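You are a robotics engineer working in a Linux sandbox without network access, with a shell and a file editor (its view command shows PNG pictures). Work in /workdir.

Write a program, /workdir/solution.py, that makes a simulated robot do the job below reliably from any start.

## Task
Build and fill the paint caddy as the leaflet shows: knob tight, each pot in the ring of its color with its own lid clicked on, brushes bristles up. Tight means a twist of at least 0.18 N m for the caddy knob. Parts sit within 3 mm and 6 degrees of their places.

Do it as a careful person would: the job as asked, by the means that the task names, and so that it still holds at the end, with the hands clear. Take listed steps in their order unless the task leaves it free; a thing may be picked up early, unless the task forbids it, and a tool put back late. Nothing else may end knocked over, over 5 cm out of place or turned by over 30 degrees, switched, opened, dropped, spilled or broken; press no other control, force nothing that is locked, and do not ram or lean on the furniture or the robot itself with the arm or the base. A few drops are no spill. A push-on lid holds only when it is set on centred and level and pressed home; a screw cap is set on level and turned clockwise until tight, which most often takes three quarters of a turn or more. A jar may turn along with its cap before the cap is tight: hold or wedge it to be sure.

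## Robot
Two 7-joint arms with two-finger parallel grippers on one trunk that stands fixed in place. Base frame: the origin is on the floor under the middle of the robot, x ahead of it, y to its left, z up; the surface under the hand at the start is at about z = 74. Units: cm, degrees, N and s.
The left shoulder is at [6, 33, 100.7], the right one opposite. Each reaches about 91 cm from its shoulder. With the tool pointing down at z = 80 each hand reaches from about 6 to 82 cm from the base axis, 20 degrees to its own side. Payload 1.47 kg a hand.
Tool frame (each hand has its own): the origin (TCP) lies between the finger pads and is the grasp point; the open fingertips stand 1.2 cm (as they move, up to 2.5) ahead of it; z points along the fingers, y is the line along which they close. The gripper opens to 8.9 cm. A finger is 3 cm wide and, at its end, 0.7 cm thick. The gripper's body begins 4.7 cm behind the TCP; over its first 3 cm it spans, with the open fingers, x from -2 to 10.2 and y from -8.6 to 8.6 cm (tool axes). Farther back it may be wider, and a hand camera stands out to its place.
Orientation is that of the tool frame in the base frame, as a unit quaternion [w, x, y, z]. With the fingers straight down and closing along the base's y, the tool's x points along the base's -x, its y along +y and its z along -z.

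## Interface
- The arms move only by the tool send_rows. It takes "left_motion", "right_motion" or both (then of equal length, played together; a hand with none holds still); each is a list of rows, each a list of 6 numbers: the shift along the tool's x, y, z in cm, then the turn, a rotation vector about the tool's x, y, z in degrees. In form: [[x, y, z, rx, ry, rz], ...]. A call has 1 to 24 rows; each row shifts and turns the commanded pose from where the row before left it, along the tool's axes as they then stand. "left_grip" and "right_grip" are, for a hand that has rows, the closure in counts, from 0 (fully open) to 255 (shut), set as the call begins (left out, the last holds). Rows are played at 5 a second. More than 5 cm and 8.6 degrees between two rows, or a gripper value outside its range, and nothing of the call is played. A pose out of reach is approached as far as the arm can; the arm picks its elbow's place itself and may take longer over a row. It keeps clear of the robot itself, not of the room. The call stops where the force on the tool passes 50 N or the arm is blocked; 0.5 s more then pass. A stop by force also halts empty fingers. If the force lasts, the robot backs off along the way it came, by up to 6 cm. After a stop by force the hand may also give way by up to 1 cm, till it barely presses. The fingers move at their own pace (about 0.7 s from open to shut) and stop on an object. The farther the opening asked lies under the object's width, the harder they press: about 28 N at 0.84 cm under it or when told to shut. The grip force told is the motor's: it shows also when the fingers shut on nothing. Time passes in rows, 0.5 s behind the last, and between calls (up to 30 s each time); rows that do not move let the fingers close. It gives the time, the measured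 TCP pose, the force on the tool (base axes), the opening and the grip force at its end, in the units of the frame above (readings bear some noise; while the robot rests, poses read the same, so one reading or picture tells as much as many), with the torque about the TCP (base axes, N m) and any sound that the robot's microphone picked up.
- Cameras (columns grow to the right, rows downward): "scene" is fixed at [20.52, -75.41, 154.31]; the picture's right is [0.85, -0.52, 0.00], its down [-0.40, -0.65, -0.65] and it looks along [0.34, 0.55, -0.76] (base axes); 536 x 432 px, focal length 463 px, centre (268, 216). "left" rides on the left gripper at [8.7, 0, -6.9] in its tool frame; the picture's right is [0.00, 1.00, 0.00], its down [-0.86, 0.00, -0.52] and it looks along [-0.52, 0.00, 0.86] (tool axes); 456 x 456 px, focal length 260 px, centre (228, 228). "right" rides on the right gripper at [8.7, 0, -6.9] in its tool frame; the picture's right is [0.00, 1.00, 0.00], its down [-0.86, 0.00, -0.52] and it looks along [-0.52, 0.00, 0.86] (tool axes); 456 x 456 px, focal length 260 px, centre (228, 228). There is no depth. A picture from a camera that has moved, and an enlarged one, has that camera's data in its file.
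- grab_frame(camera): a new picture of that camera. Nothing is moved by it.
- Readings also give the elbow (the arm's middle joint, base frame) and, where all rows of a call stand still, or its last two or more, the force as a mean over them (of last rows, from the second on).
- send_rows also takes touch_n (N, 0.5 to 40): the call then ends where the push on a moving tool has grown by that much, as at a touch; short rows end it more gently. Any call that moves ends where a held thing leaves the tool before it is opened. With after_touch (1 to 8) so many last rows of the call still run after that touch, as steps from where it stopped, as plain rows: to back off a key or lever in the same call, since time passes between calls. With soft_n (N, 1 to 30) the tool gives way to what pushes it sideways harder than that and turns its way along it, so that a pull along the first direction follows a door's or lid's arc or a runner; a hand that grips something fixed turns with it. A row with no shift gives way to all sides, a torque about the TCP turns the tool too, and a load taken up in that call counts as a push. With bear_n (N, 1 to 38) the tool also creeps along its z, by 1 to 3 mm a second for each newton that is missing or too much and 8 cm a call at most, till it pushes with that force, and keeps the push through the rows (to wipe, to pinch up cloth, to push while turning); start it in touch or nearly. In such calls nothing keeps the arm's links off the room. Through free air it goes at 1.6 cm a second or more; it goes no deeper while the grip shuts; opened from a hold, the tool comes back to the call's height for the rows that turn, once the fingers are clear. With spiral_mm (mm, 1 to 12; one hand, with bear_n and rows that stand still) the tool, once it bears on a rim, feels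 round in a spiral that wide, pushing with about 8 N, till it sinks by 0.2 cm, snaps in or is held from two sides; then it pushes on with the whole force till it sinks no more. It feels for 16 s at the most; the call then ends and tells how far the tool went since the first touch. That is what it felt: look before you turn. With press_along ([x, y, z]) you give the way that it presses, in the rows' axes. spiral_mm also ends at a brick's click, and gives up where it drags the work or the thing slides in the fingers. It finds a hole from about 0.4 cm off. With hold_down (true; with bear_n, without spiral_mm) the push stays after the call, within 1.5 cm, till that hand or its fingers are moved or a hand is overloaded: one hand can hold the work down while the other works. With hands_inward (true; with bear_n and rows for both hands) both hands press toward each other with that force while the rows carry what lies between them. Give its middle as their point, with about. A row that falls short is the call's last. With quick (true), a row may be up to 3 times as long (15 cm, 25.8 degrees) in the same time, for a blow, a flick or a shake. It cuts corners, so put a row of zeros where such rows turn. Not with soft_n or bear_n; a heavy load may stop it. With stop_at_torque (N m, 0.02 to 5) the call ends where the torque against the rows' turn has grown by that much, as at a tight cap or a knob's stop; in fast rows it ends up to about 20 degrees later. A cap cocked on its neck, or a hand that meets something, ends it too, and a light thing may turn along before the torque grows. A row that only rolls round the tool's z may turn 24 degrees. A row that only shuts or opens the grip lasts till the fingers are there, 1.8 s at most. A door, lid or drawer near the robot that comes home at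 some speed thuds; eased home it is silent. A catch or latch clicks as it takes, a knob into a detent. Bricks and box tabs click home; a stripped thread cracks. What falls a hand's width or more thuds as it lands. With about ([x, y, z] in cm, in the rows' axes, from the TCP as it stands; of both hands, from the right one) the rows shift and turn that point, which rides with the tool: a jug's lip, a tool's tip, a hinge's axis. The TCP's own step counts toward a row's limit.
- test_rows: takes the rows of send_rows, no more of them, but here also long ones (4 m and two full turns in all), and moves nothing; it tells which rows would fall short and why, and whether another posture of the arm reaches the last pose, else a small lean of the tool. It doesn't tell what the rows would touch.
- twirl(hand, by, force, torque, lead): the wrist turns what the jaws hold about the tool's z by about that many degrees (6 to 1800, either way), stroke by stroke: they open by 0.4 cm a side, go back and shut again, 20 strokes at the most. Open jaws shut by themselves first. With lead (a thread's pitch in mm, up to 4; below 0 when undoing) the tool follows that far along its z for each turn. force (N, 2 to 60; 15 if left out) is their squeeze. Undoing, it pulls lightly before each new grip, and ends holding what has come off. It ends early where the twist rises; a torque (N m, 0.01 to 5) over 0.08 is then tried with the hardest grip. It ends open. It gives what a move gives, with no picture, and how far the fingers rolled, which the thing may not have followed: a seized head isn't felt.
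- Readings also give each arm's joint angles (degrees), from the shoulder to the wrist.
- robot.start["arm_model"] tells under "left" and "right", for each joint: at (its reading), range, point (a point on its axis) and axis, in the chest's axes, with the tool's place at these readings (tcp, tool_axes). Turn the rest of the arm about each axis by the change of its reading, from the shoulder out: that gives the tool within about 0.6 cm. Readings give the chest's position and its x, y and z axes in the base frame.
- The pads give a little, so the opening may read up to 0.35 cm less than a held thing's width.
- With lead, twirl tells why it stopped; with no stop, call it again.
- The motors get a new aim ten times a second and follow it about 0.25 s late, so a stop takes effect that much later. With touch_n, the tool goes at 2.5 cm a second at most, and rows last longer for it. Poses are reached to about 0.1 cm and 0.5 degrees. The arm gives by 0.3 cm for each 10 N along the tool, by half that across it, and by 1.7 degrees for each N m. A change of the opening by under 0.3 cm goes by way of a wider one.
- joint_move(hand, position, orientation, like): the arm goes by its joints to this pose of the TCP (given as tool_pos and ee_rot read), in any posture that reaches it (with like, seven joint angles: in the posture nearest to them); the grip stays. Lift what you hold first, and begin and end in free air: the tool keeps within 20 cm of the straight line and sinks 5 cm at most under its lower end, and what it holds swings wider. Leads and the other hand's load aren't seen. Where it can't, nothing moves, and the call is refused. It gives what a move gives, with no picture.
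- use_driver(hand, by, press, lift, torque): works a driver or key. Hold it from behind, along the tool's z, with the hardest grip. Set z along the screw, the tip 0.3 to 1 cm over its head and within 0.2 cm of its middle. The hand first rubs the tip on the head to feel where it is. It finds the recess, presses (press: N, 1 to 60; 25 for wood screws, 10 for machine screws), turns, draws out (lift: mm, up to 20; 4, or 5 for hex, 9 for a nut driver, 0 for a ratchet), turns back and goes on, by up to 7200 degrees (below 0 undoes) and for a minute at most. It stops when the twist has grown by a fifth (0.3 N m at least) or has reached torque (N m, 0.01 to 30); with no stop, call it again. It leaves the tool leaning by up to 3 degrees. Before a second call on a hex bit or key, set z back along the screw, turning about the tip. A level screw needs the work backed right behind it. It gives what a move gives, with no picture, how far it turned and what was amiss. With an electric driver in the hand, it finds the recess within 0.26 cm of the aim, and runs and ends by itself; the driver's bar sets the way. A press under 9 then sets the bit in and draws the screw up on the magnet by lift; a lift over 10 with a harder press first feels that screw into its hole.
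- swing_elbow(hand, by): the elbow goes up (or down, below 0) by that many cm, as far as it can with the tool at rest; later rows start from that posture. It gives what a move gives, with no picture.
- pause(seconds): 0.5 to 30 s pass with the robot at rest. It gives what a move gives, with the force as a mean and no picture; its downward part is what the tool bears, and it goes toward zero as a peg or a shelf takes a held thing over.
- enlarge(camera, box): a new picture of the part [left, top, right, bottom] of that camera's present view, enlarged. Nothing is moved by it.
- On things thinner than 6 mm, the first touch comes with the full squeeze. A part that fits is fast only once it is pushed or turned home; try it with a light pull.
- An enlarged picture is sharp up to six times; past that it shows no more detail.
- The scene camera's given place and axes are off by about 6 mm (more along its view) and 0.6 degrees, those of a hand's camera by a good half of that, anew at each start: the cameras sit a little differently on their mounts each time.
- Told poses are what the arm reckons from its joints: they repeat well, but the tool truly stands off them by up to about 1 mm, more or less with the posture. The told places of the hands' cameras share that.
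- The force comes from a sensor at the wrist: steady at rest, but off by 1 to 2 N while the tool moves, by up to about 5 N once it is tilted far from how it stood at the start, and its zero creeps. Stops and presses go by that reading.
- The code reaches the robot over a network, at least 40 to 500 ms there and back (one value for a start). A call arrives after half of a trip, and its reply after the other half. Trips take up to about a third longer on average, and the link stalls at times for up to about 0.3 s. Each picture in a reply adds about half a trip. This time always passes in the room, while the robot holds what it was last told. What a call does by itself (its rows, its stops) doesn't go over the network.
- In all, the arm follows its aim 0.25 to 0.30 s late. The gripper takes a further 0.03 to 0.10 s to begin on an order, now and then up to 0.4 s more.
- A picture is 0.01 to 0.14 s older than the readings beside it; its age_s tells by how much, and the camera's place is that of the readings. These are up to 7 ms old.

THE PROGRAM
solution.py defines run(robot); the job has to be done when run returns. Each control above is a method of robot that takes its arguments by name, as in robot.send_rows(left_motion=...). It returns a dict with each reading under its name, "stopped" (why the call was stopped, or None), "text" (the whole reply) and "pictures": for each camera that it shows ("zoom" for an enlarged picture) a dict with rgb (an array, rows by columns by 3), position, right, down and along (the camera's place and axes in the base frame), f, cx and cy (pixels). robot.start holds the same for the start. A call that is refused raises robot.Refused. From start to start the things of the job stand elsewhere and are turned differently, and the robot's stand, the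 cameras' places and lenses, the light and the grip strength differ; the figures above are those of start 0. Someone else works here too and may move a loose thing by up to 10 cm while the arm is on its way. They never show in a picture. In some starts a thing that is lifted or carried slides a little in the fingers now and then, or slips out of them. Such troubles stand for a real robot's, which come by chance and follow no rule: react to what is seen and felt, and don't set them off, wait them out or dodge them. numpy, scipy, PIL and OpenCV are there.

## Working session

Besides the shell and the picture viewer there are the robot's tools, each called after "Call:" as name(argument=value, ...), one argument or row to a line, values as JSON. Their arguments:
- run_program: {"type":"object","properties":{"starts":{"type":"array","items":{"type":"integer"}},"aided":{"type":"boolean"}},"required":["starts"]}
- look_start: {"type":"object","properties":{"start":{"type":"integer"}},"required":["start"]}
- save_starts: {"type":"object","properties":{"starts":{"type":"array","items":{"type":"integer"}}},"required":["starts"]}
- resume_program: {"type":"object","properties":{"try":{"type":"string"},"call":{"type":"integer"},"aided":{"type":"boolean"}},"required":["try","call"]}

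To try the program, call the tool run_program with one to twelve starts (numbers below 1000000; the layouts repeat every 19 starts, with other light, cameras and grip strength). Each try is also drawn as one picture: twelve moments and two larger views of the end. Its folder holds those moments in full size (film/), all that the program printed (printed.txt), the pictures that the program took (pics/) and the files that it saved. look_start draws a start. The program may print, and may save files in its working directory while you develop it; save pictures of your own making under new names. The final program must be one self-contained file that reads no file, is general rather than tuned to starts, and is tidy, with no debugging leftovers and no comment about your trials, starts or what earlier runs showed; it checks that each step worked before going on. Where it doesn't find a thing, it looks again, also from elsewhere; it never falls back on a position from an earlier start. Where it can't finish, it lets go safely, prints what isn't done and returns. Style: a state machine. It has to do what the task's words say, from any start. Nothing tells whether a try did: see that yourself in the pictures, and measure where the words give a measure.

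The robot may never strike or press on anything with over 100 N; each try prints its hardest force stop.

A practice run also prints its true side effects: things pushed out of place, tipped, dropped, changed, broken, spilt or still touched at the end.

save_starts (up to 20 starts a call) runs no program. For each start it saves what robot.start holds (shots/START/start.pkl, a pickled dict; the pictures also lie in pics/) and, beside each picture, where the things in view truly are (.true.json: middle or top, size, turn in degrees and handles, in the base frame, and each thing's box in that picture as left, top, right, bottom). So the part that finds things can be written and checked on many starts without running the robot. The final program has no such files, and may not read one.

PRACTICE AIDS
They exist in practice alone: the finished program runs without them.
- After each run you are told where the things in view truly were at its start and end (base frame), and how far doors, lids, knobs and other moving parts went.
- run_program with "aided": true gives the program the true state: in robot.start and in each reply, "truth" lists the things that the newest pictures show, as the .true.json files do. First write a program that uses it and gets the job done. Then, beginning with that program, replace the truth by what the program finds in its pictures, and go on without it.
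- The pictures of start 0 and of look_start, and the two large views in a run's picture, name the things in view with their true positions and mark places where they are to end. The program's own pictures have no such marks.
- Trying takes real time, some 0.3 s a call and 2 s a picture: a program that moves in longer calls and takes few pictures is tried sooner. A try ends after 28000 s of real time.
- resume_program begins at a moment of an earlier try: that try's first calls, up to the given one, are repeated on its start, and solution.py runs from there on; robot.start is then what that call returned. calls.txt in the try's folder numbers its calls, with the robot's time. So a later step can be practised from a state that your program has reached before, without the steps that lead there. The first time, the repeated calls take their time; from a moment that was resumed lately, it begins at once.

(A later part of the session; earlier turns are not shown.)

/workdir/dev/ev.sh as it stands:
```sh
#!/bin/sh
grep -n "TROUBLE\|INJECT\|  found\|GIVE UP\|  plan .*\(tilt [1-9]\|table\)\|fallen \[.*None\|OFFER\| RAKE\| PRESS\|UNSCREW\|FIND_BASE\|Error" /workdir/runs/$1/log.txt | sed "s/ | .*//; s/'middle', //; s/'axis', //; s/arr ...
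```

```bash
cd /workdir; for r in 0 3 4 5; do echo == $r; dev/ev.sh 020_start$r; done
```

```text
== 0
203: 276.2   INJECT tilt [  -0. -115.   -0.] at [ 45.32 -29.94 106.21]
208: 285.4 TROUBLE injected drop
231: 333.9   found blue lid (([ 53.74, -18.01,  74.52]), ([ 0., -0., -1.]), 'fallen', True, 'carrier', False)
234: 333.9   plan blue lid right cost 0.5 lean -180 at [ 53.74 -18.01  75.05] tilt 180 yaw -120 -> False table
249: 355.2 OFFER blue lid
311: 455.5   INJECT tilt [115.   0.   0.] at [ 50.07 -20.34  97.97]
316: 464.4 TROUBLE injected drop
342: 520.6   found yellow lid (([ 63.95, -38.58,  74.53]), ([0., 0., 1.]), 'fallen', False, 'carrier', False)
361: 552.4   INJECT tilt [115.   0.   0.] at [ 56.   -37.75 104.68]
366: 561.4 TROUBLE injected drop
386: 607.8   found red lid (([ 48.73, -27.76,  74.52]), ([-0., -0., -1.]), 'fallen', True, 'carrier', False)
389: 607.8   plan red lid right cost 0.2 lean -180 at [ 48.73 -27.76  75.05] tilt 180 yaw -170 -> False table
405: 628.0 OFFER red lid
461: 717.0   found yellow lid (([ 63.91, -38.62,  74.53]), ([0., 0., 1.]), 'fallen', False, 'carrier', False)
491: 781.2   found yellow lid (([ 63.94, -38.58,  74.53]), ([0., 0., 1.]), 'fallen', False, 'carrier', False)
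494: 781.2   plan green lid right cost 4.0 lean 0 at [ 58.6  -35.69  74.  ] tilt 0 yaw -53 -> (38, 0) table
518: 814.7 TROUBLE no hand can get at the yellow lid
539: 868.9   found yellow lid (([ 63.94, -38.56,  74.53]), ([0., 0., 1.]), 'fallen', False, 'carrier', False)
542: 868.9 TROUBLE no hand can get at the yellow lid
563: 928.9   found yellow lid (([ 63.93, -38.57,  74.53]), ([0., 0., 1.]), 'fallen', False, 'carrier', False)
566: 928.9 TROUBLE no hand can get at the yellow lid
586: 990.1   found yellow lid (([ 63.95, -38.57,  74.53]), ([0., 0., 1.]), 'fallen', False, 'carrier', False)
589: 990.1 TROUBLE no hand can get at the yellow lid
592: 990.1 GIVE UP yellow lid ['no hand can get at the yellow lid']
== 3
88: 130.3   INJECT moving at [ 61.41 -12.74  97.87]
91: 132.5 TROUBLE injected drop
112: 184.5   found grey spacer (([ 61.48, -12.76,  78.45]), ([-0., -0.,  1.]), 'fallen', False, 'carrier', True)
137: 224.6   INJECT tilt [ -0. -95.  -0.] at [47.84 10.54 98.42]
142: 232.4 TROUBLE injected drop
170: 299.3   found black brush holder (([29.78,  6.68, 74.9 ]), ([0., 0., 1.]), 'fallen', False, 'carrier', False)
192: 343.1   INJECT moving at [ 59.32 -11.39  94.92]
195: 345.6 TROUBLE injected drop
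215: 400.4   found black brush holder (([47.72, -5.39, 74.9 ]), ([-0.,  0., -1.]), 'fallen', True, 'carrier', False)
218: 400.4   plan black brush holder right cost 0.7 lean -180 at [47.72 -5.39 75.8 ] tilt 180 yaw -167 -> False table
231: 432.1 OFFER black brush holder
250: 473.4 TROUBLE the black brush holder cannot be put in as it is held
286: 547.1   found black brush holder (([43.02, -0.07, 74.9 ]), ([0., 0., 1.]), 'fallen', False, 'carrier', False)
306: 587.9   INJECT moving at [53.31 -6.99 94.9 ]
309: 590.9 TROUBLE injected drop
333: 656.2   found black brush holder (([50.06, -6.72, 75.9 ]), ([-0.25,  0.1 ,  0.96]), 'fallen', True, 'carrier', False)
336: 656.2   plan black brush holder right cost 3.7 lean 10 at [50.28 -6.81 75.04] tilt 15 yaw -4 -> (95, 0) base
386: 749.8   INJECT moving at [ 62.35 -10.32  96.33]
389: 752.4 TROUBLE injected drop
413: 813.6   found brown carrying grip (([63.81, -7.16, 78.14]), ([-0.51, -0.64,  0.57]), 'fallen', True, 'carrier', False)
416: 813.6   plan brown carrying grip right cost 7.5 lean -55 at [64.83 -5.88 76.99] tilt 55 yaw 65 -> (118, 0) base
431: 839.2   INJECT moving at [60.97 -9.87 94.32]
434: 842.0 TROUBLE injected drop
455: 890.4   found brown carrying grip (([57.95, -6.83, 77.87]), ([ 0.89, -0.24,  0.4 ]), 'fallen', True, 'carrier', False)
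458: 890.4   plan brown carrying grip right cost 10.0 lean 67 at [56.17 -6.36 77.08] tilt 67 yaw -15 -> (-15, 67) table
459: 890.4 RAKE brown carrying grip
483: 980.9   found brown carrying grip (([57.88, -6.83, 77.83]), ([ 0.9 , -0.23,  0.38]), 'fallen', True, 'carrier', False)
486: 980.9   plan brown carrying grip right cost 10.1 lean 68 at [56.09 -6.37 77.07] tilt 68 yaw -14 -> (-14, 68) table
487: 980.9 RAKE brown carrying grip
508:1068.0   found brown carrying grip (([57.9 , -6.8 , 77.82]), ([ 0.9 , -0.2 ,  0.37]), 'fallen', True, 'carrier', False)
511:1068.0   plan brown carrying grip right cost 10.1 lean 68 at [56.09 -6.39 77.08] tilt 68 yaw -13 -> (-13, 68) table
512:1068.0 RAKE brown carrying grip
532:1153.9   found brown carrying grip (([57.89, -6.76, 77.83]), ([ 0.91, -0.16,  0.38]), 'fallen', True, 'carrier', False)
535:1153.9   plan brown carrying grip right cost 10.1 lean 68 at [56.06 -6.43 77.08] tilt 68 yaw -10 -> (-10, 68) table
536:1153.9 RAKE brown carrying grip
560:1245.6   found brown carrying grip (([57.88, -6.77, 77.82]), ([ 0.91, -0.15,  0.38]), 'fallen', True, 'carrier', False)
563:1245.6   plan brown carrying grip right cost 10.1 lean 68 at [56.06 -6.46 77.07] tilt 68 yaw -10 -> (-10, 68) table
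564:1245.6 RAKE brown carrying grip
588:1337.2   found brown carrying grip (([57.87, -6.78, 77.8 ]), ([ 0.92, -0.14,  0.38]), 'fallen', True, 'carrier', False)
591:1337.2   plan brown carrying grip right cost 10.1 lean 68 at [56.03 -6.5  77.04] tilt 68 yaw -9 -> (-9, 68) table
592:1337.2 RAKE brown carrying grip
613:1426.2   found brown carrying grip (([57.86, -6.77, 77.8 ]), ([ 0.92, -0.14,  0.38]), 'fallen', True, 'carrier', False)
616:1426.2   plan brown carrying grip right cost 10.1 lean 68 at [56.03 -6.49 77.05] tilt 68 yaw -9 -> (-9, 68) table
617:1426.2 RAKE brown carrying grip
637:1513.5   found brown carrying grip (([57.86, -6.76, 77.8 ]), ([ 0.92, -0.14,  0.37]), 'fallen', True, 'carrier', False)
640:1513.5   plan brown carrying grip right cost 10.1 lean 68 at [56.03 -6.48 77.06] tilt 68 yaw -9 -> (-9, 68) table
641:1513.5 RAKE brown carrying grip
665:1605.4   found brown carrying grip (([57.85, -6.76, 77.8 ]), ([ 0.92, -0.13,  0.37]), 'fallen', True, 'carrier', False)
668:1605.4   plan brown carrying grip right cost 10.1 lean 68 at [56.01 -6.51 77.05] tilt 68 yaw -8 -> (-8, 68) table
669:1605.4 RAKE brown carrying grip
693:1697.5   found brown carrying grip (([57.83, -6.79, 77.76]), ([ 0.92, -0.13,  0.37]), 'fallen', True, 'carrier', False)
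696:1697.5   plan brown carrying grip right cost 10.2 lean 68 at [55.99 -6.54 77.02] tilt 68 yaw -8 -> (-8, 68) table
697:1697.5 RAKE brown carrying grip
735:    if _D['t'] > globals().get('CAP', 3200): raise RuntimeError('time cap')
737:RuntimeError: time cap
== 4
359: 484.8   INJECT moving at [64.24  2.95 91.76]
362: 488.1 TROUBLE injected drop
385: 544.9   found green lid (([64.28,  3.05, 79.53]), ([ 0.01, -0.  ,  1.  ]), 'fallen', True, 'carrier', False)
388: 544.9   plan green lid left cost 4.7 lean 0 at [64.28  3.05 79.  ] tilt 1 yaw -29 -> (-22, 0) base
406: 580.6   INJECT moving at [64.3   2.99 86.68]
409: 583.5 TROUBLE injected drop
431: 639.0   found green lid (([64.33,  2.91, 79.44]), ([ 0., -0.,  1.]), 'fallen', True, 'carrier', False)
485: 712.1   INJECT moving at [ 52.1  -12.96  86.89]
488: 715.6 TROUBLE injected drop
508: 768.8   found yellow lid (([ 57.29, -16.01,  74.52]), ([-0., -0., -1.]), 'fallen', True, 'carrier', False)
511: 768.8   plan yellow lid right cost 0.9 lean -180 at [ 57.29 -16.01  75.05] tilt 180 yaw -154 -> False table
526: 791.4 OFFER yellow lid
587: 900.1   INJECT moving at [60.36 -2.67 96.71]
590: 903.7 TROUBLE injected drop
610: 958.5       fallen [441, 444, 448, 452, 454, 456] None
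633:1031.7   found blue lid (([60.55,  9.37, 79.36]), ([ 0.01, -0.  ,  1.  ]), 'fallen', True, 'carrier', False)
641:1045.5   plan blue lid left cost 5.8 lean -10 at [60.96  8.24 78.85] tilt 1 yaw -87 -> (-82, 0) base
656:1066.0 TROUBLE the blue lid is not where it was seen
674:1091.0   plan blue lid left cost 5.7 lean 0 at [61.11 10.72 78.84] tilt 1 yaw 75 -> (-142, 0) base
697:1153.2   found blue lid (([60.54,  9.37, 79.37]), ([ 0., -0.,  1.]), 'fallen', True, 'carrier', False)
718:1187.9 TROUBLE the fingers did not close on the blue lid
740:1241.3   found blue lid (([60.55,  9.37, 79.36]), ([ 0., -0.,  1.]), 'fallen', True, 'carrier', False)
772:1317.2   found blue lid (([60.55,  9.39, 79.36]), ([ 0.  , -0.01,  1.  ]), 'fallen', True, 'carrier', False)
774:1317.2   plan blue lid left cost 5.6 lean 0 at [60.55  9.39 78.84] tilt 1 yaw 99 -> (98, 0) base
798:1385.0   found blue lid (([60.53,  9.38, 79.36]), ([ 0., -0.,  1.]), 'fallen', True, 'carrier', False)
831:1460.8   found blue lid (([60.54,  9.37, 79.37]), ([ 0., -0.,  1.]), 'fallen', True, 'carrier', False)
864:1537.2   found blue lid (([60.52,  9.38, 79.36]), ([ 0.  , -0.01,  1.  ]), 'fallen', True, 'carrier', False)
866:1537.2   plan blue lid left cost 5.7 lean 0 at [60.52  9.39 78.84] tilt 1 yaw 101 -> (98, 0) base
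874:1549.3 GIVE UP blue lid ['the blue lid cannot be got into its place']
896:1587.0   INJECT moving at [55.71 -3.35 86.51]
899:1590.1 TROUBLE injected drop
918:1644.3   found orange lid (([57.16, -5.23, 77.03]), ([ 0.27,  0.17, -0.95]), 'fallen', True, 'carrier', False)
921:1644.3   plan orange lid right cost 11.3 lean -165 at [57.02 -5.32 77.53] tilt 162 yaw -14 -> False table
936:1673.1 OFFER orange lid
998:    if _D['t'] > globals().get('CAP', 3200): raise RuntimeError('time cap')
1000:RuntimeError: time cap
== 5
438: 645.6   INJECT moving at [ 64.71   1.26 105.89]
441: 648.8 TROUBLE injected drop
466: 705.2   found teal brush (([67.69, -8.38, 76.5 ]), ([ 0.43, -0.87, -0.24]), 'fallen', True, 'carrier', False)
473: 705.2   plan teal brush right cost 13.7 lean 60 at [64.04 -0.93 78.56] tilt 104 yaw 116 -> (110, 0) base
489: 739.3   INJECT moving at [66.24 -4.89 93.56]
492: 743.0 TROUBLE injected drop
519: 798.3   found teal brush (([66.86, -6.61, 76.63]), ([ 0.18, -0.97, -0.15]), 'fallen', True, 'carrier', False)
526: 798.3   plan teal brush right cost 14.5 lean -55 at [65.32  1.71 77.88] tilt 98 yaw -38 -> (-70, 0) base
589: 901.8   INJECT moving at [ 62.55   2.23 111.09]
592: 905.0 TROUBLE injected drop
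616: 958.6   found teal brush (([70.04, 18.48, 74.84]), ([-0.41, -0.91, -0.03]), 'fallen', True, 'carrier', False)
623: 958.6   plan teal brush left cost 4.1 lean -55 at [73.54 26.28 75.08] tilt 92 yaw -114 -> (73, 0) base
647:1042.0   found teal brush (([71.04, 21.11, 74.72]), ([0.44, 0.9 , 0.01]), 'fallen', True, 'carrier', False)
654:1042.0   plan teal brush left cost 4.7 lean 60 at [67.3  13.42 74.64] tilt 89 yaw 64 -> (-107, 0) base
669:1074.0   INJECT moving at [65.38  6.38 93.56]
672:1077.3 TROUBLE injected drop
685:1087.8 TROUBLE the left hand did not get where it was sent (stopped in row 1 (left hand): the held thing left the tool; the commanded pose is now the measur
712:1145.8   found teal brush (([46.68, 16.39, 74.68]), ([1.  , 0.07, 0.  ]), 'fallen', True, 'carrier', False)
719:1145.8   plan teal brush left cost 4.6 lean 50 at [38.15 15.8  74.64] tilt 90 yaw 4 -> (-85, 0) base
783:1243.9   INJECT moving at [ 59.31   3.22 103.43]
786:1247.0 TROUBLE injected drop
809:1301.6   found teal brush (([59.65,  2.89, 84.37]), ([-0., -0.,  1.]), 'fallen', False, 'carrier', True)
830:1334.2   INJECT moving at [59.69 -2.11 97.96]
833:1336.9 TROUBLE injected drop
855:1388.0   found teal brush (([60.04, -1.62, 84.37]), ([-0., -0.,  1.]), 'fallen', False, 'carrier', True)
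```

```bash
cd /workdir && wc -l src/* && cat dev/build.sh && ls runs | tail -10
```

```text
   327 src/a_geometry.py
   225 src/b_vision.py
   385 src/c_find.py
   156 src/d_bench.py
   392 src/e_plan.py
   147 src/f_hand.py
   564 src/g_job.py
  2196 total
#!/bin/sh
cd /workdir && cat src/[a-y]_*.py "$@" > solution.py && python3 -c "import ast;ast.parse(open('solution.py').read())" && wc -l solution.py
018_start41
018_start45
019_start0
019_start3
019_start4
019_start5
020_start0
020_start3
020_start4
020_start5
```

```bash
cd /workdir && cat src/g_job.py
```

```text
# ------------------------------------------------------------------------------------- the job

class State(Enum):
    SURVEY = auto()         # look over the table
    CALIBRATE = auto()      # find how the hand cameras sit, then the parts
    CHOOSE = auto()         # plan the leaflet's next step
    SEARCH = auto()         # look for a part whose place is not known
    FIND_BASE = auto()      # look for the base after it was moved
    APPROACH = auto()       # go over the part and see that it is still there
    RAKE = auto()           # draw a fallen part out of a spot where it cannot be gripped
    GRASP = auto()
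    UNSCREW = auto()        # take off a knob that did not go on properly
    LIFT = auto()           # raise the part and see how it is held
    OFFER = auto()          # hold out a part that was on its head to the other hand
    TAKE_OVER = auto()
    CARRY = auto()
    ALIGN = auto()          # measure the held part and its seat, and line them up
    INSERT = auto()
    TIGHTEN = auto()
    RELEASE = auto()
    CHECK = auto()          # see that the part sits in its place
    PRESS = auto()          # push home a lid that did not click
    INSPECT = auto()        # look at the finished caddy from three sides
    RECOVER = auto()        # free the hand after a step that did not work
    FINISH = auto()


# x, y and yaw of the left hand as it looks over the table; the right hand's are mirrored
STATIONS = ((45, 31, 0), (68, 31, 0), (56, 9, 0))
MORE_STATIONS = ((36, 14, 0), (52, 46, 0), (66, 16, -35), (62, 40, 40))
TILES = [np.array([x, y, TABLE]) for x in (42, 66) for y in (-42, -16, 10, 36)]
HIGH = 21.0                             # a height over the table that clears the caddy and the brushes
KNOB_TURNS = ((1800, 0.25), (900, 0.25), (900, 0.25), (900, 0.2))       # angles and torques (N m) to try
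NUDGES = (0.0, 0.0, 0.18, -0.18)        # how far a part is set off its seat at each try
MOST_SETBACKS, MOST_SETBACKS_A_PART, MOST_ATTEMPTS, MOST_STEPS = 30, 8, 24, 900


class Job:
    def __init__(self, robot):
        self.robot, self.bench = robot, Bench()
        self.hands = [Hand(robot, "left"), Hand(robot, "right")]
        self.survey_views = {hand: [] for hand in self.hands}
        self.hand, self.plan, self.part, self.holding = self.hands[0], None, None, False
        self.jolted = False             # the held part has just met something
        self.retries = self.setbacks = self.inspections = 0
        self.faults = []

    def run(self, state=State.SURVEY):
        for _ in range(MOST_STEPS):
            try:
                state = getattr(self, state.name.lower())()
            except (Trouble, self.robot.Refused) as trouble:
                state = self.setback(trouble)
            if state is State.FINISH:
                break
        self.finish()

    def retry(self, state, trouble):
        """Goes back to a state, unless that has been done too often in a row."""
        self.retries += 1
        if self.retries >= len(NUDGES):
            raise Trouble(trouble)
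        return state

    def setback(self, trouble):
        print(f"Trouble: {trouble}")
        self.setbacks, self.retries = self.setbacks + 1, 0
        if self.part:
            self.part.setbacks += (self.hand.tool,)
        if self.setbacks > MOST_SETBACKS or self.part and len(self.part.setbacks) > MOST_SETBACKS_A_PART:
            self.faults.append(str(trouble))
            return State.FINISH
        return State.FIND_BASE if isinstance(trouble, BaseMoved) else State.RECOVER

    # ---- moving

    def load(self):
        """Points on the held part, in the tool's frame."""
        if self.holding and self.hand is self.plan.hand:
            return apply(inverse(self.plan.grasp), self.part.shape.skin)
        return np.zeros((0, 3))

    def at_level(self, tool, level, opening):
        """The pose, raised or lowered till the lowest point of the hand and its load is at level."""
        lowest = apply(tool, np.vstack([gripper_skin(round(opening, 1)), self.load()]))[:, 2].min()
        return self.hand.drawn_in(shifted(tool, Z * (level - lowest)))

    def rise_to(self, level):
        goal = self.at_level(self.hand.tool, level, self.hand.opening)
        if goal[2, 3] > self.hand.tool[2, 3]:
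            self.hand.move(goal)

    def travel(self, goal, opening=None):
        """Takes the hand, with the part that it holds, to goal by a way that is clear."""
        hand = self.hand
        hand.raise_elbow()
        legs = hand.route(hand.tool, goal, max(opening or 0, hand.opening), self.bench.obstacles(), self.load())
        if legs is None:
            raise Trouble(f"the {hand.name} hand has no clear way")
        up, over, down = legs
        hand.move(*up, up[-1], *over, over[-1], *down, opening=opening)
        hand.raise_elbow()

    def other(self, hand):
        return next(other for other in self.hands if other is not hand)

    def park(self, hand):
        self.hand = hand
        hand.swing_out()
        if not hand.is_at(hand.home, 3, 15):
            self.travel(hand.home)
        if hand.elbow_swing > 35 or hand.wrist_flipped:
            hand.unwind(hand.home)

    def take_turn(self, hand):
        """Gets the other hand out of this one's way."""
        self.park(self.other(hand))
        self.hand = hand
        if hand.elbow_swing > 50 or hand.wrist_flipped:
            self.park(hand)

    def views_round(self, centre, radius, aside=0.0):
        """Goes to three sides of a point, and yields a picture from each. aside makes them more slanting."""
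        hand = self.hand
        for roll, lean in ((-110, 0), (0, 20), (110, 0)):
            axes = attitude(bearing(centre - hand.shoulder) + roll * hand.side, lean)
            for level in TABLE + HIGH + np.arange(0, 13, 4):
                goal = self.at_level(pose(centre + axes @ (aside, 0, -6), axes), level, hand.opening)
                body = np.vstack([hand.body(goal, FULL_OPENING), apply(goal, self.load())])
                if hand.strain(goal) < np.inf and clearance(body, self.bench.obstacles(), 2) > 1.5:
                    self.travel(goal, None if self.holding else FULL_OPENING)
                    yield hand.look(centre + np.vstack([circle(0, radius), circle(3, radius)]))
                    break

    def grip(self):
        """The tool's pose that grips the part where it is now, as nearly as can be in the planned way."""
        frames = [self.part.pose @ turn for turn in self.part.shape.symmetries]
        return min(frames, key=lambda frame: angle_between(frame, self.plan.start)) @ self.plan.grasp

    def tool_at(self, height):
        """The tool's pose that has the held part over its target, its underside at this height."""
        target = self.plan.target
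        return shifted(target, (target[:3, 2] if self.plan.carrier else Z) * (height - self.plan.seat)) @ self.plan.grasp

    # ---- measuring

    def holds(self):
        return self.plan.hand.opening > 0.5 * self.part.width

    def sight(self, view, span):
        """Measures where the part is, within span of where it was. It is lost if it is not there."""
        part = self.part
        turn = 12 if part.fallen else 9 * bool(part.shape.period)
        sway = 1.0 * (part.fallen or part.kind is BRUSHES)
        pivot = pose(apply(part.pose, Z * (part.shape.height / 2 if part.fallen else part.kind.high)))
        match = locate(view, part.shape, part.pose, (span, span, 0, 0, 0, turn), (0.5, 0.5, 0.07, sway, sway, turn / 3),
                       pivot, self.bench.obstacles(part))
        if match.support < 0.5 or match.seen < 0.3:
            part.lose(part.pose, part.fallen)
        elif part.fallen:
            self.bench.settle(part, match.pose)
        else:
            part.put(standing(*apply(match.pose, Z * part.kind.high)[:2], yaw_of(match.pose), part.pose[2, 3]))
        if part.carrier is self.bench.rack:
            self.bench.holes = [part.place if apart(hole, part.place) < 2.5 else hole for hole in self.bench.holes]
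        return part.place is not None

    def measure_base(self, view=None):
        base = self.bench.base
        view, others = view or self.hand.look(base.bounds()), self.bench.obstacles(base)
        if self.holding:
            others.append((self.part.shape, view.tool @ inverse(self.plan.grasp)))
        match = locate(view, BASE, on_table(base.pose), (0.8, 0.8, 0, 0, 0, 3), (0.5, 0.5, 0.07, 0.1, 0.1, 2), others=others)
        if match.support < 0.5:
            raise BaseMoved("the base is not where it was")
        base.place = match.pose

    def measure_hold(self, first=False):
        """Measures how the held part lies between the fingers, and tells whether it was seen.

        One picture tells little about depth, so a slide or a swing is believed only if it fits clearly better.
        """
        shape, kind, others = self.part.shape, self.part.kind, self.bench.obstacles()
        view = self.hand.look(Thing(shape, self.hand.tool @ inverse(self.plan.grasp)).bounds(0.7))
        frame = view.tool @ inverse(self.plan.grasp)
        pivot = pose(apply(view.tool, Z * (fingertip(self.part.width) - 0.7)), attitude(bearing(view.tool[:3, 1]) + 90))
        slender, jolted, self.jolted = kind is BRUSHES, self.jolted, False
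        aside, sway = (0.1, 1.0 * first) if slender else (0.3, 0.0)
        options = [(0.0, locate(view, shape, frame, (0, 0, 0.4, 0, 0, 0), (aside, 0.1, 0.3, 0.3, sway, 0), pivot, others))]
        if not first:
            options.append((-0.03, support([view], shape, frame, others)))
        for doubt, shift, swing in ((0.05, 1.6, 0), (0.07, 0.6, 9), (0.1, 1.6, 40)):
            if max(match.support for _, match in options) < 0.85:
                spans, play = (shift, 0, shift, 0, swing, 0), (0.3, 0.1, 0.3, 0.3, 3 * bool(swing), 0)
                doubt = (doubt + 0.03 * slender) * (0.4 if jolted else 1)
                options.append((doubt, locate(view, shape, frame, spans, play, pivot, others)))
        match = likeliest(options)
        if match.support > 0.45:
            self.plan.grasp = inverse(match.pose) @ view.tool
        return match.support > 0.45

    def seat_match(self, view, part):
        """A part on the base laid over a picture, with its pose given in the frame of its seat."""
        pivot, others = part.pose @ pose(Z * part.shape.height / 2), self.bench.obstacles(part)
        turn = 2 * bool(part.shape.period)
        down, raised = (locate(view, part.shape, part.pose, (0.2, 0.2, rise, 0, 0, 0), (*play, turn), pivot, others)
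                        for rise, play in ((0, (0.1, 0.1, 0.05, 0.5, 0.5)), (0.9, (0.05, 0.05, 0.5, 2, 2))))
        match = likeliest([(0.0, down), (0.15 if part.kind is BRUSHES else 0.05, raised)])
        return replace(match, pose=inverse(part.pose) @ match.pose)

    # ---- states: finding things

    def survey(self):
        for self.hand in self.hands:
            self.hand.rise(self.hand.home[2, 3] - self.hand.tool[2, 3])
            self.hand.unwind(self.hand.home)
        for stations in (STATIONS, MORE_STATIONS):
            for self.hand, views in self.survey_views.items():
                for x, y, yaw in stations:
                    self.hand.move(pose((x, BENCH[:, 1].mean() + y * self.hand.side, 109), attitude(yaw * self.hand.side, 20)))
                    views += self.hand.scan()
                self.hand.move(self.hand.home)
            views = [view for views in self.survey_views.values() for view in views]
            found = best_of(find_base, views), best_of(find_rack, views)
            if all(found):
                self.bench.base.place, self.bench.rack.place = (on_table(match.pose) for match in found)
                self.bench.leaflet.place = find_leaflet(views, self.bench.base.pose)
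                return State.CALIBRATE
        self.faults.append("the base or the brush rack is not found")
        return State.FINISH

    def calibrate(self):
        base = self.bench.base
        for hand in self.hands:
            if not hand.calibrated:
                self.take_turn(hand)
                error = mount_error_from(list(self.views_round(base.pose[:3, 3], BASE.radius + 1.5)), base.pose)
                if error is None:
                    raise BaseMoved(f"the {hand.name} camera does not see the base where it was")
                hand.mount_error = error
                self.measure_base()
                hand.calibrated = True
            for view in self.survey_views[hand]:
                view.remount(hand.mount_error)
        self.bench.note([view for views in self.survey_views.values() for view in views])
        return State.CHOOSE

    def search(self):
        part, bench = self.part, self.bench
        near = bench.base.pose[:3, 3] if part.last_seen is None else part.last_seen
        part.fallen = part.fallen or part.attempts > 4
        for centre in [near, *sorted(TILES, key=lambda tile: np.linalg.norm(tile - near))]:
            self.take_turn(min(self.hands, key=lambda h: np.linalg.norm(h.shoulder - centre) - 8 * (h is self.hand)))
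            views = []
            for view in self.views_round(centre, 16):
                views.append(view)
                bench.note([view])
                if part.place is not None:
                    return State.CHOOSE
            if part.kind is BRUSHES:
                bench.follow_rack(views)
            frame = bench.trace(part, views, centre, 16)
            if frame is not None:
                middle = apply(frame, part.shape.middle)
                views += self.views_round(middle - 1.5 * Z, part.shape.size + 3, 8.0)
                frame = bench.trace(part, views, middle, 3, [frame])
            if frame is not None:
                bench.settle(part, frame)
                return State.CHOOSE
        self.faults.append(f"the {part} is not found")
        return State.FINISH

    def find_base(self):
        base = self.bench.base
        self.rise_to(TABLE + HIGH)
        for centre in [base.pose[:3, 3], *sorted(TILES, key=lambda tile: apart(pose(tile), base.pose))[:3]]:
            for view in self.views_round(centre, BASE.radius + 11):
                match = find_base(view, self.bench.seated())
                if match:
                    base.place = on_table(match.pose)
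                    return State.CARRY if self.holding else State.CHOOSE
        raise Trouble("the base is not found")

    # ---- states: moving a part

    def choose(self):
        bench, missing = self.bench, self.bench.missing()
        if bench.base.place is None:
            return State.SURVEY
        if not all(hand.calibrated for hand in self.hands):
            return State.CALIBRATE
        if not missing:
            return State.INSPECT
        self.part = next((part for part in missing if part.place is None), missing[0])
        state = State.SEARCH
        if self.part.place is not None:
            state, self.plan = self.next_move([part for part in missing if part.kind is self.part.kind])
            self.part = self.plan.part
        self.part.attempts += 1
        if self.part.attempts > MOST_ATTEMPTS:
            self.faults.append(f"the {self.part} cannot be got into its place")
            return State.FINISH
        return state

    def next_move(self, parts):
        """The state that begins a move of one of these parts, or makes way for one, and the plan for it."""
        plan = next_plan(self.bench, self.hands, parts)
        if plan is None and self.part.fallen:
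            plan = Planner(self.bench, self.hands, self.part).raking()
            if plan:
                return State.RAKE, plan
        plan = plan or clearing_plan(self.bench, self.hands, self.part)
        if plan is None:
            self.part.lose(self.part.pose, self.part.fallen)
            raise Trouble(f"no hand can get at the {self.part}")
        return State.APPROACH, plan

    def rake(self):
        hand, plan = self.plan.hand, self.plan
        on_top, way = plan.start @ plan.grasp, plan.place[:3, 3] - plan.start[:3, 3]
        self.take_turn(hand)
        self.travel(shifted(on_top, Z * 1.5), 0.0)
        self.part.lose(plan.place)
        if hand.feel([shifted(on_top, Z * gap) for gap in np.arange(1.4, -0.9, -0.12)], 3):
            hand.feel([shifted(hand.tool, share * way - 0.2 * Z) for share in np.linspace(0, 1, 20)], 14)
        self.rise_to(TABLE + HIGH)
        return State.CHOOSE

    def approach(self):
        part, planned = self.part, self.plan.start @ self.plan.grasp
        self.take_turn(self.plan.hand)
        self.travel(self.at_level(planned, max(part.top, TABLE + CRUISE) + 1.5, part.gape), part.gape)
        view = self.hand.look()
        self.bench.note([view])
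        if self.sight(view, 2.0):
            room = clearance(self.hand.body(self.grip(), part.gape), self.bench.obstacles(part), 1)
            if room > 0.1 and np.linalg.norm(self.grip()[:3, 3] - planned[:3, 3]) < 1 and angle_between(self.grip(), planned) < 12:
                return State.GRASP
        return self.retry(State.CHOOSE, f"the {part} is not where it was seen")

    def grasp(self):
        hand, part = self.hand, self.part
        hand.move(self.at_level(self.grip(), part.top + 1.2, hand.opening))
        if not self.sight(hand.look(part.bounds(1.5)), 0.8):
            return State.CHOOSE
        grip, opening = self.grip(), hand.opening
        on_stud = part.kind is KNOBS and apart(part.pose, self.bench.base.pose) < 0.5 and part.top > TABLE + STUD_TOP
        hand.move(self.at_level(grip, part.top + 1.2, opening))
        part.lose(part.pose, part.fallen)
        if hand.feel([shifted(grip, Z * min(hand.tool[2, 3] - grip[2, 3], 3.0)), grip], 5) and not hand.is_at(grip, 0.3, 2):
            raise Trouble(f"the fingers met something on their way down to the {part}")
        hand.set_jaws(0)
        if abs(hand.opening - part.width) > 0.4:
            hand.set_jaws(opening)
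            raise Trouble(f"the fingers did not close on the {part}")
        self.holding, self.retries = True, 0
        return State.UNSCREW if on_stud else State.LIFT

    def unscrew(self):
        for _ in range(3):
            self.hand.twirl(-1800)
            if self.hand.opening < KNOBS.width + 0.1:
                self.hand.rise(2.5)
                self.hand.untwist()
                return State.LIFT
        self.holding = False
        self.hand.untwist()
        raise Trouble("the knob does not come off")

    def lift(self):
        lowest = apply(self.hand.tool, self.load())[:, 2].min()
        self.rise_to(max(lowest + 2.5, TABLE + (CRUISE if self.part.kind is BRUSHES else 0)))
        if not self.holds():
            raise Trouble(f"the {self.part} has slipped out")
        self.measure_hold(first=True)
        return State.OFFER if self.plan.place is None else State.CARRY

    def meeting(self):
        cost, giving, taking = Planner(self.bench, self.hands, self.part).meeting(self.plan.hand, self.plan.grasp)
        if cost == np.inf:
            raise Trouble(f"the {self.part} cannot be handed over as it is held")
        return giving, taking

    def offer(self):
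        self.travel(hanging(self.meeting()[0]))
        if not self.holds() or not self.measure_hold():
            raise Trouble(f"the {self.part} is not seen in the hand")
        giving = self.meeting()[0]
        self.hand.swing_in(giving)
        self.hand.move(giving)
        return State.TAKE_OVER

    def take_over(self):
        part, giver, taking = self.part, self.hand, self.meeting()[1]
        taker = self.hand = self.other(giver)
        gape = part.kind.width + 2 * WIDE_GAP
        self.travel(hanging(taking), gape)
        taker.swing_in(taking)
        if taker.feel([taking @ pose(-Z * 3.5), taking], 5) and not taker.is_at(taking, 0.3, 2):
            raise Trouble(f"the fingers met something on their way to the {part}")
        taker.set_jaws(0)
        if abs(taker.opening - part.kind.width) > 0.4:
            taker.set_jaws(gape)
            raise Trouble(f"the fingers did not close on the {part}")
        giver.set_jaws(part.gape + 1)
        part.on_head = False
        self.plan = Plan(0.0, part, taker, plain_grasp(part.kind), None, self.bench.seats(part)[0], self.bench.base)
        self.park(giver)
        self.hand = taker
        taker.swing_out()
        return State.LIFT

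    def carry(self):
        if self.plan.final:
            _, seat = Planner(self.bench, self.hands, self.part).on_base(self.hand, self.plan.grasp)
            if seat is None:
                raise Trouble(f"the {self.part} cannot be put in as it is held")
            self.plan.place = seat
        self.travel(self.tool_at(self.plan.gates[0] + 2.5))
        return State.ALIGN

    def align(self):
        hand, plan = self.hand, self.plan
        for gap in (2.5, 0.9) if plan.carrier else (2.5,):
            if not hand.is_at(self.tool_at(plan.gates[0] + gap), 0.5, 2):
                hand.move(self.tool_at(plan.gates[0] + gap))
            before = plan.grasp
            if not self.holds() or not self.measure_hold() and plan.final:
                raise Trouble(f"the {self.part} is not seen in the hand")
            if angle_between(before, plan.grasp) > 5 or np.linalg.norm(before[:3, 3] - plan.grasp[:3, 3]) > 0.5:
                return self.retry(State.CARRY, f"the {self.part} keeps sliding in the fingers")
            if plan.final:
                self.measure_base()
        if plan.final and self.part.kind is KNOBS:
            slip = inverse(plain_grasp(KNOBS)) @ plan.grasp
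            if np.hypot(*slip[:2, 3]) > 0.2 or abs(slip[2, 3]) > 0.5 or tilt_of(slip) > 3:
                raise Trouble("the knob sits askew in the fingers")
        return State.INSERT

    def insert(self):
        hand, plan, kind = self.hand, self.plan, self.part.kind
        snaps, screws = plan.final and kind is LIDS, plan.final and kind is KNOBS
        end = release_height(kind, plan.grasp) if plan.final else plan.seat
        bottom = end if end > plan.seat else plan.seat - (0.6 if snaps or not plan.carrier else 0.3)
        heights = [plan.gates[0] + 0.9]
        while heights[-1] > bottom:
            near = any(-0.5 < heights[-1] - level < 0.75 for level in (*plan.gates, plan.seat))
            heights.append(max(heights[-1] - (0.12 if near else 0.45), bottom))
        nudge = NUDGES[self.retries] * heading(bearing(hand.tool[:3, 1]) + 90)
        way = [shifted(self.tool_at(height), nudge) for height in heights]
        hand.move(way[0])
        hand.heard = ""
        hand.feel(way[1:], 11 if snaps else 6 if kind.gates[0] == STUD_TOP and plan.final else 4)
        if not self.holds():
            raise Trouble(f"the {self.part} has slipped out")
        enough = STUD_TOP + 0.1 * (self.retries - 1) if screws else end + (0.3 if snaps else 0.55 if plan.carrier else 1.2)
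        if hand.tool[2, 3] < self.tool_at(enough)[2, 3] or snaps and "snap" in hand.heard:
            self.part.fast = snaps and "snap" in hand.heard
            return State.TIGHTEN if screws else State.RELEASE
        self.jolted = True
        self.rise_to(TABLE + plan.gates[0] + 2.5)
        return self.retry(State.ALIGN, f"the {self.part} does not go into its place")

    def tighten(self):
        stopped = next(filter(None, (self.hand.twirl(by, torque=torque) for by, torque in KNOB_TURNS)), "")
        self.holding, self.part.fast = False, "torque asked" in stopped
        self.hand.untwist()
        if not self.part.fast:
            self.part.lose(self.plan.target)
            raise Trouble("the knob does not get tight")
        return State.RELEASE

    def release(self):
        hand, part = self.hand, self.part
        if hand.opening < part.width + NARROW_GAP:
            hand.set_jaws(part.width + NARROW_GAP)
        part.place, part.carrier, part.fallen = self.plan.place, self.plan.carrier, tilt_of(self.plan.target) > 45
        self.holding, self.retries = False, 0
        self.rise_to(max(part.top, TABLE + self.plan.gates[0]) + 2.0)
        if self.plan.carrier is None and (part.fallen or part.setbacks):
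            part.lose(part.pose)
        return State.CHECK if self.plan.final else State.CHOOSE

    # ---- states: making sure

    def check(self):
        part = self.part
        self.measure_base()
        match = self.seat_match(self.hand.look(part.bounds(1.0)), part)
        if match.support > 0.4 and part.kind is LIDS and not part.fast and LIDS.is_home(shifted(match.pose, -Z * match.pose[2, 3]), 1.5):
            return State.PRESS
        if match.support < 0.4 or not part.kind.is_home(match.pose):
            part.lose(part.pose)
            raise Trouble(f"the {part} is not seen in its place")
        return State.CHOOSE

    def press(self):
        hand, part = self.hand, self.part
        hand.set_jaws(0)
        on_lid = pressing(apply(part.pose, Z * LID.height), hand.tool[:3, :3])
        hand.move(shifted(on_lid, Z * 1.8))
        part.fast = hand.feel([shifted(on_lid, Z * gap) for gap in np.arange(1.7, -1.5, -0.12)], 25)
        hand.move(shifted(on_lid, Z * 2.5), opening=part.gape)
        return self.retry(State.CHECK, f"the {part} cannot be pressed home")

    def inspect(self):
        self.part, self.inspections = None, self.inspections + 1
        verdicts = {part: [] for part in self.bench.seated() if part.kind in (KNOBS, LIDS, BRUSHES)}
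        for view in self.views_round(self.bench.base.pose[:3, 3], BASE.radius + 1.5):
            self.measure_base(view)
            for part, verdict in verdicts.items():
                match = self.seat_match(view, part)
                if match.seen > 0.25:
                    verdict.append(match.support > 0.45 and part.kind.is_home(match.pose, 1.5))
        amiss = [part for part, verdict in verdicts.items() if verdict and not any(verdict) or not (part.fast or part.kind is BRUSHES)]
        for part in amiss:
            part.lose(part.pose)
        return State.CHOOSE if amiss and self.inspections < 3 else State.FINISH

    def recover(self):
        if self.holding and self.hand is not self.plan.hand:
            self.park(self.hand)
            self.hand = self.plan.hand
        hand, part = self.hand, self.part
        hand.send([hand.STILL] * 3)
        last_held = self.holding and hand.tool @ inverse(self.plan.grasp)
        hand.swing_out()
        if self.holding and self.holds():
            plan = Planner(self.bench, self.hands, part).set_aside(hand, self.plan.grasp)
            if plan is None:
                raise Trouble(f"there is no place to put the {part} down")
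            self.plan = plan
            return State.CARRY
        if self.holding:
            self.holding = False
            part.lose(last_held)
        self.rise_to(TABLE + HIGH)
        return State.CHOOSE

    def let_go(self):
        """Sets a part that is still held straight down."""
        if self.holding:
            hand = self.hand = self.plan.hand
            hand.swing_out()
            hand.feel([shifted(hand.tool, -Z * depth) for depth in np.arange(0.3, hand.tool[2, 3] - TABLE, 0.3)], 5)
            hand.set_jaws(self.part.gape)
            self.holding = False
            self.rise_to(TABLE + HIGH)

    def finish(self):
        for step in (self.let_go, *(partial(self.park, hand) for hand in sorted(self.hands, key=lambda hand: hand is not self.hand))):
            try:
                step()
            except (Trouble, self.robot.Refused) as trouble:
                self.faults.append(str(trouble))
        if self.bench.missing():
            self.faults.append("not in place: " + ", ".join(map(str, self.bench.missing())))
        print("Not done: " + "; ".join(self.faults) if self.faults else "The caddy is built and filled.")


def run(robot):
    Job(robot).run()
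```

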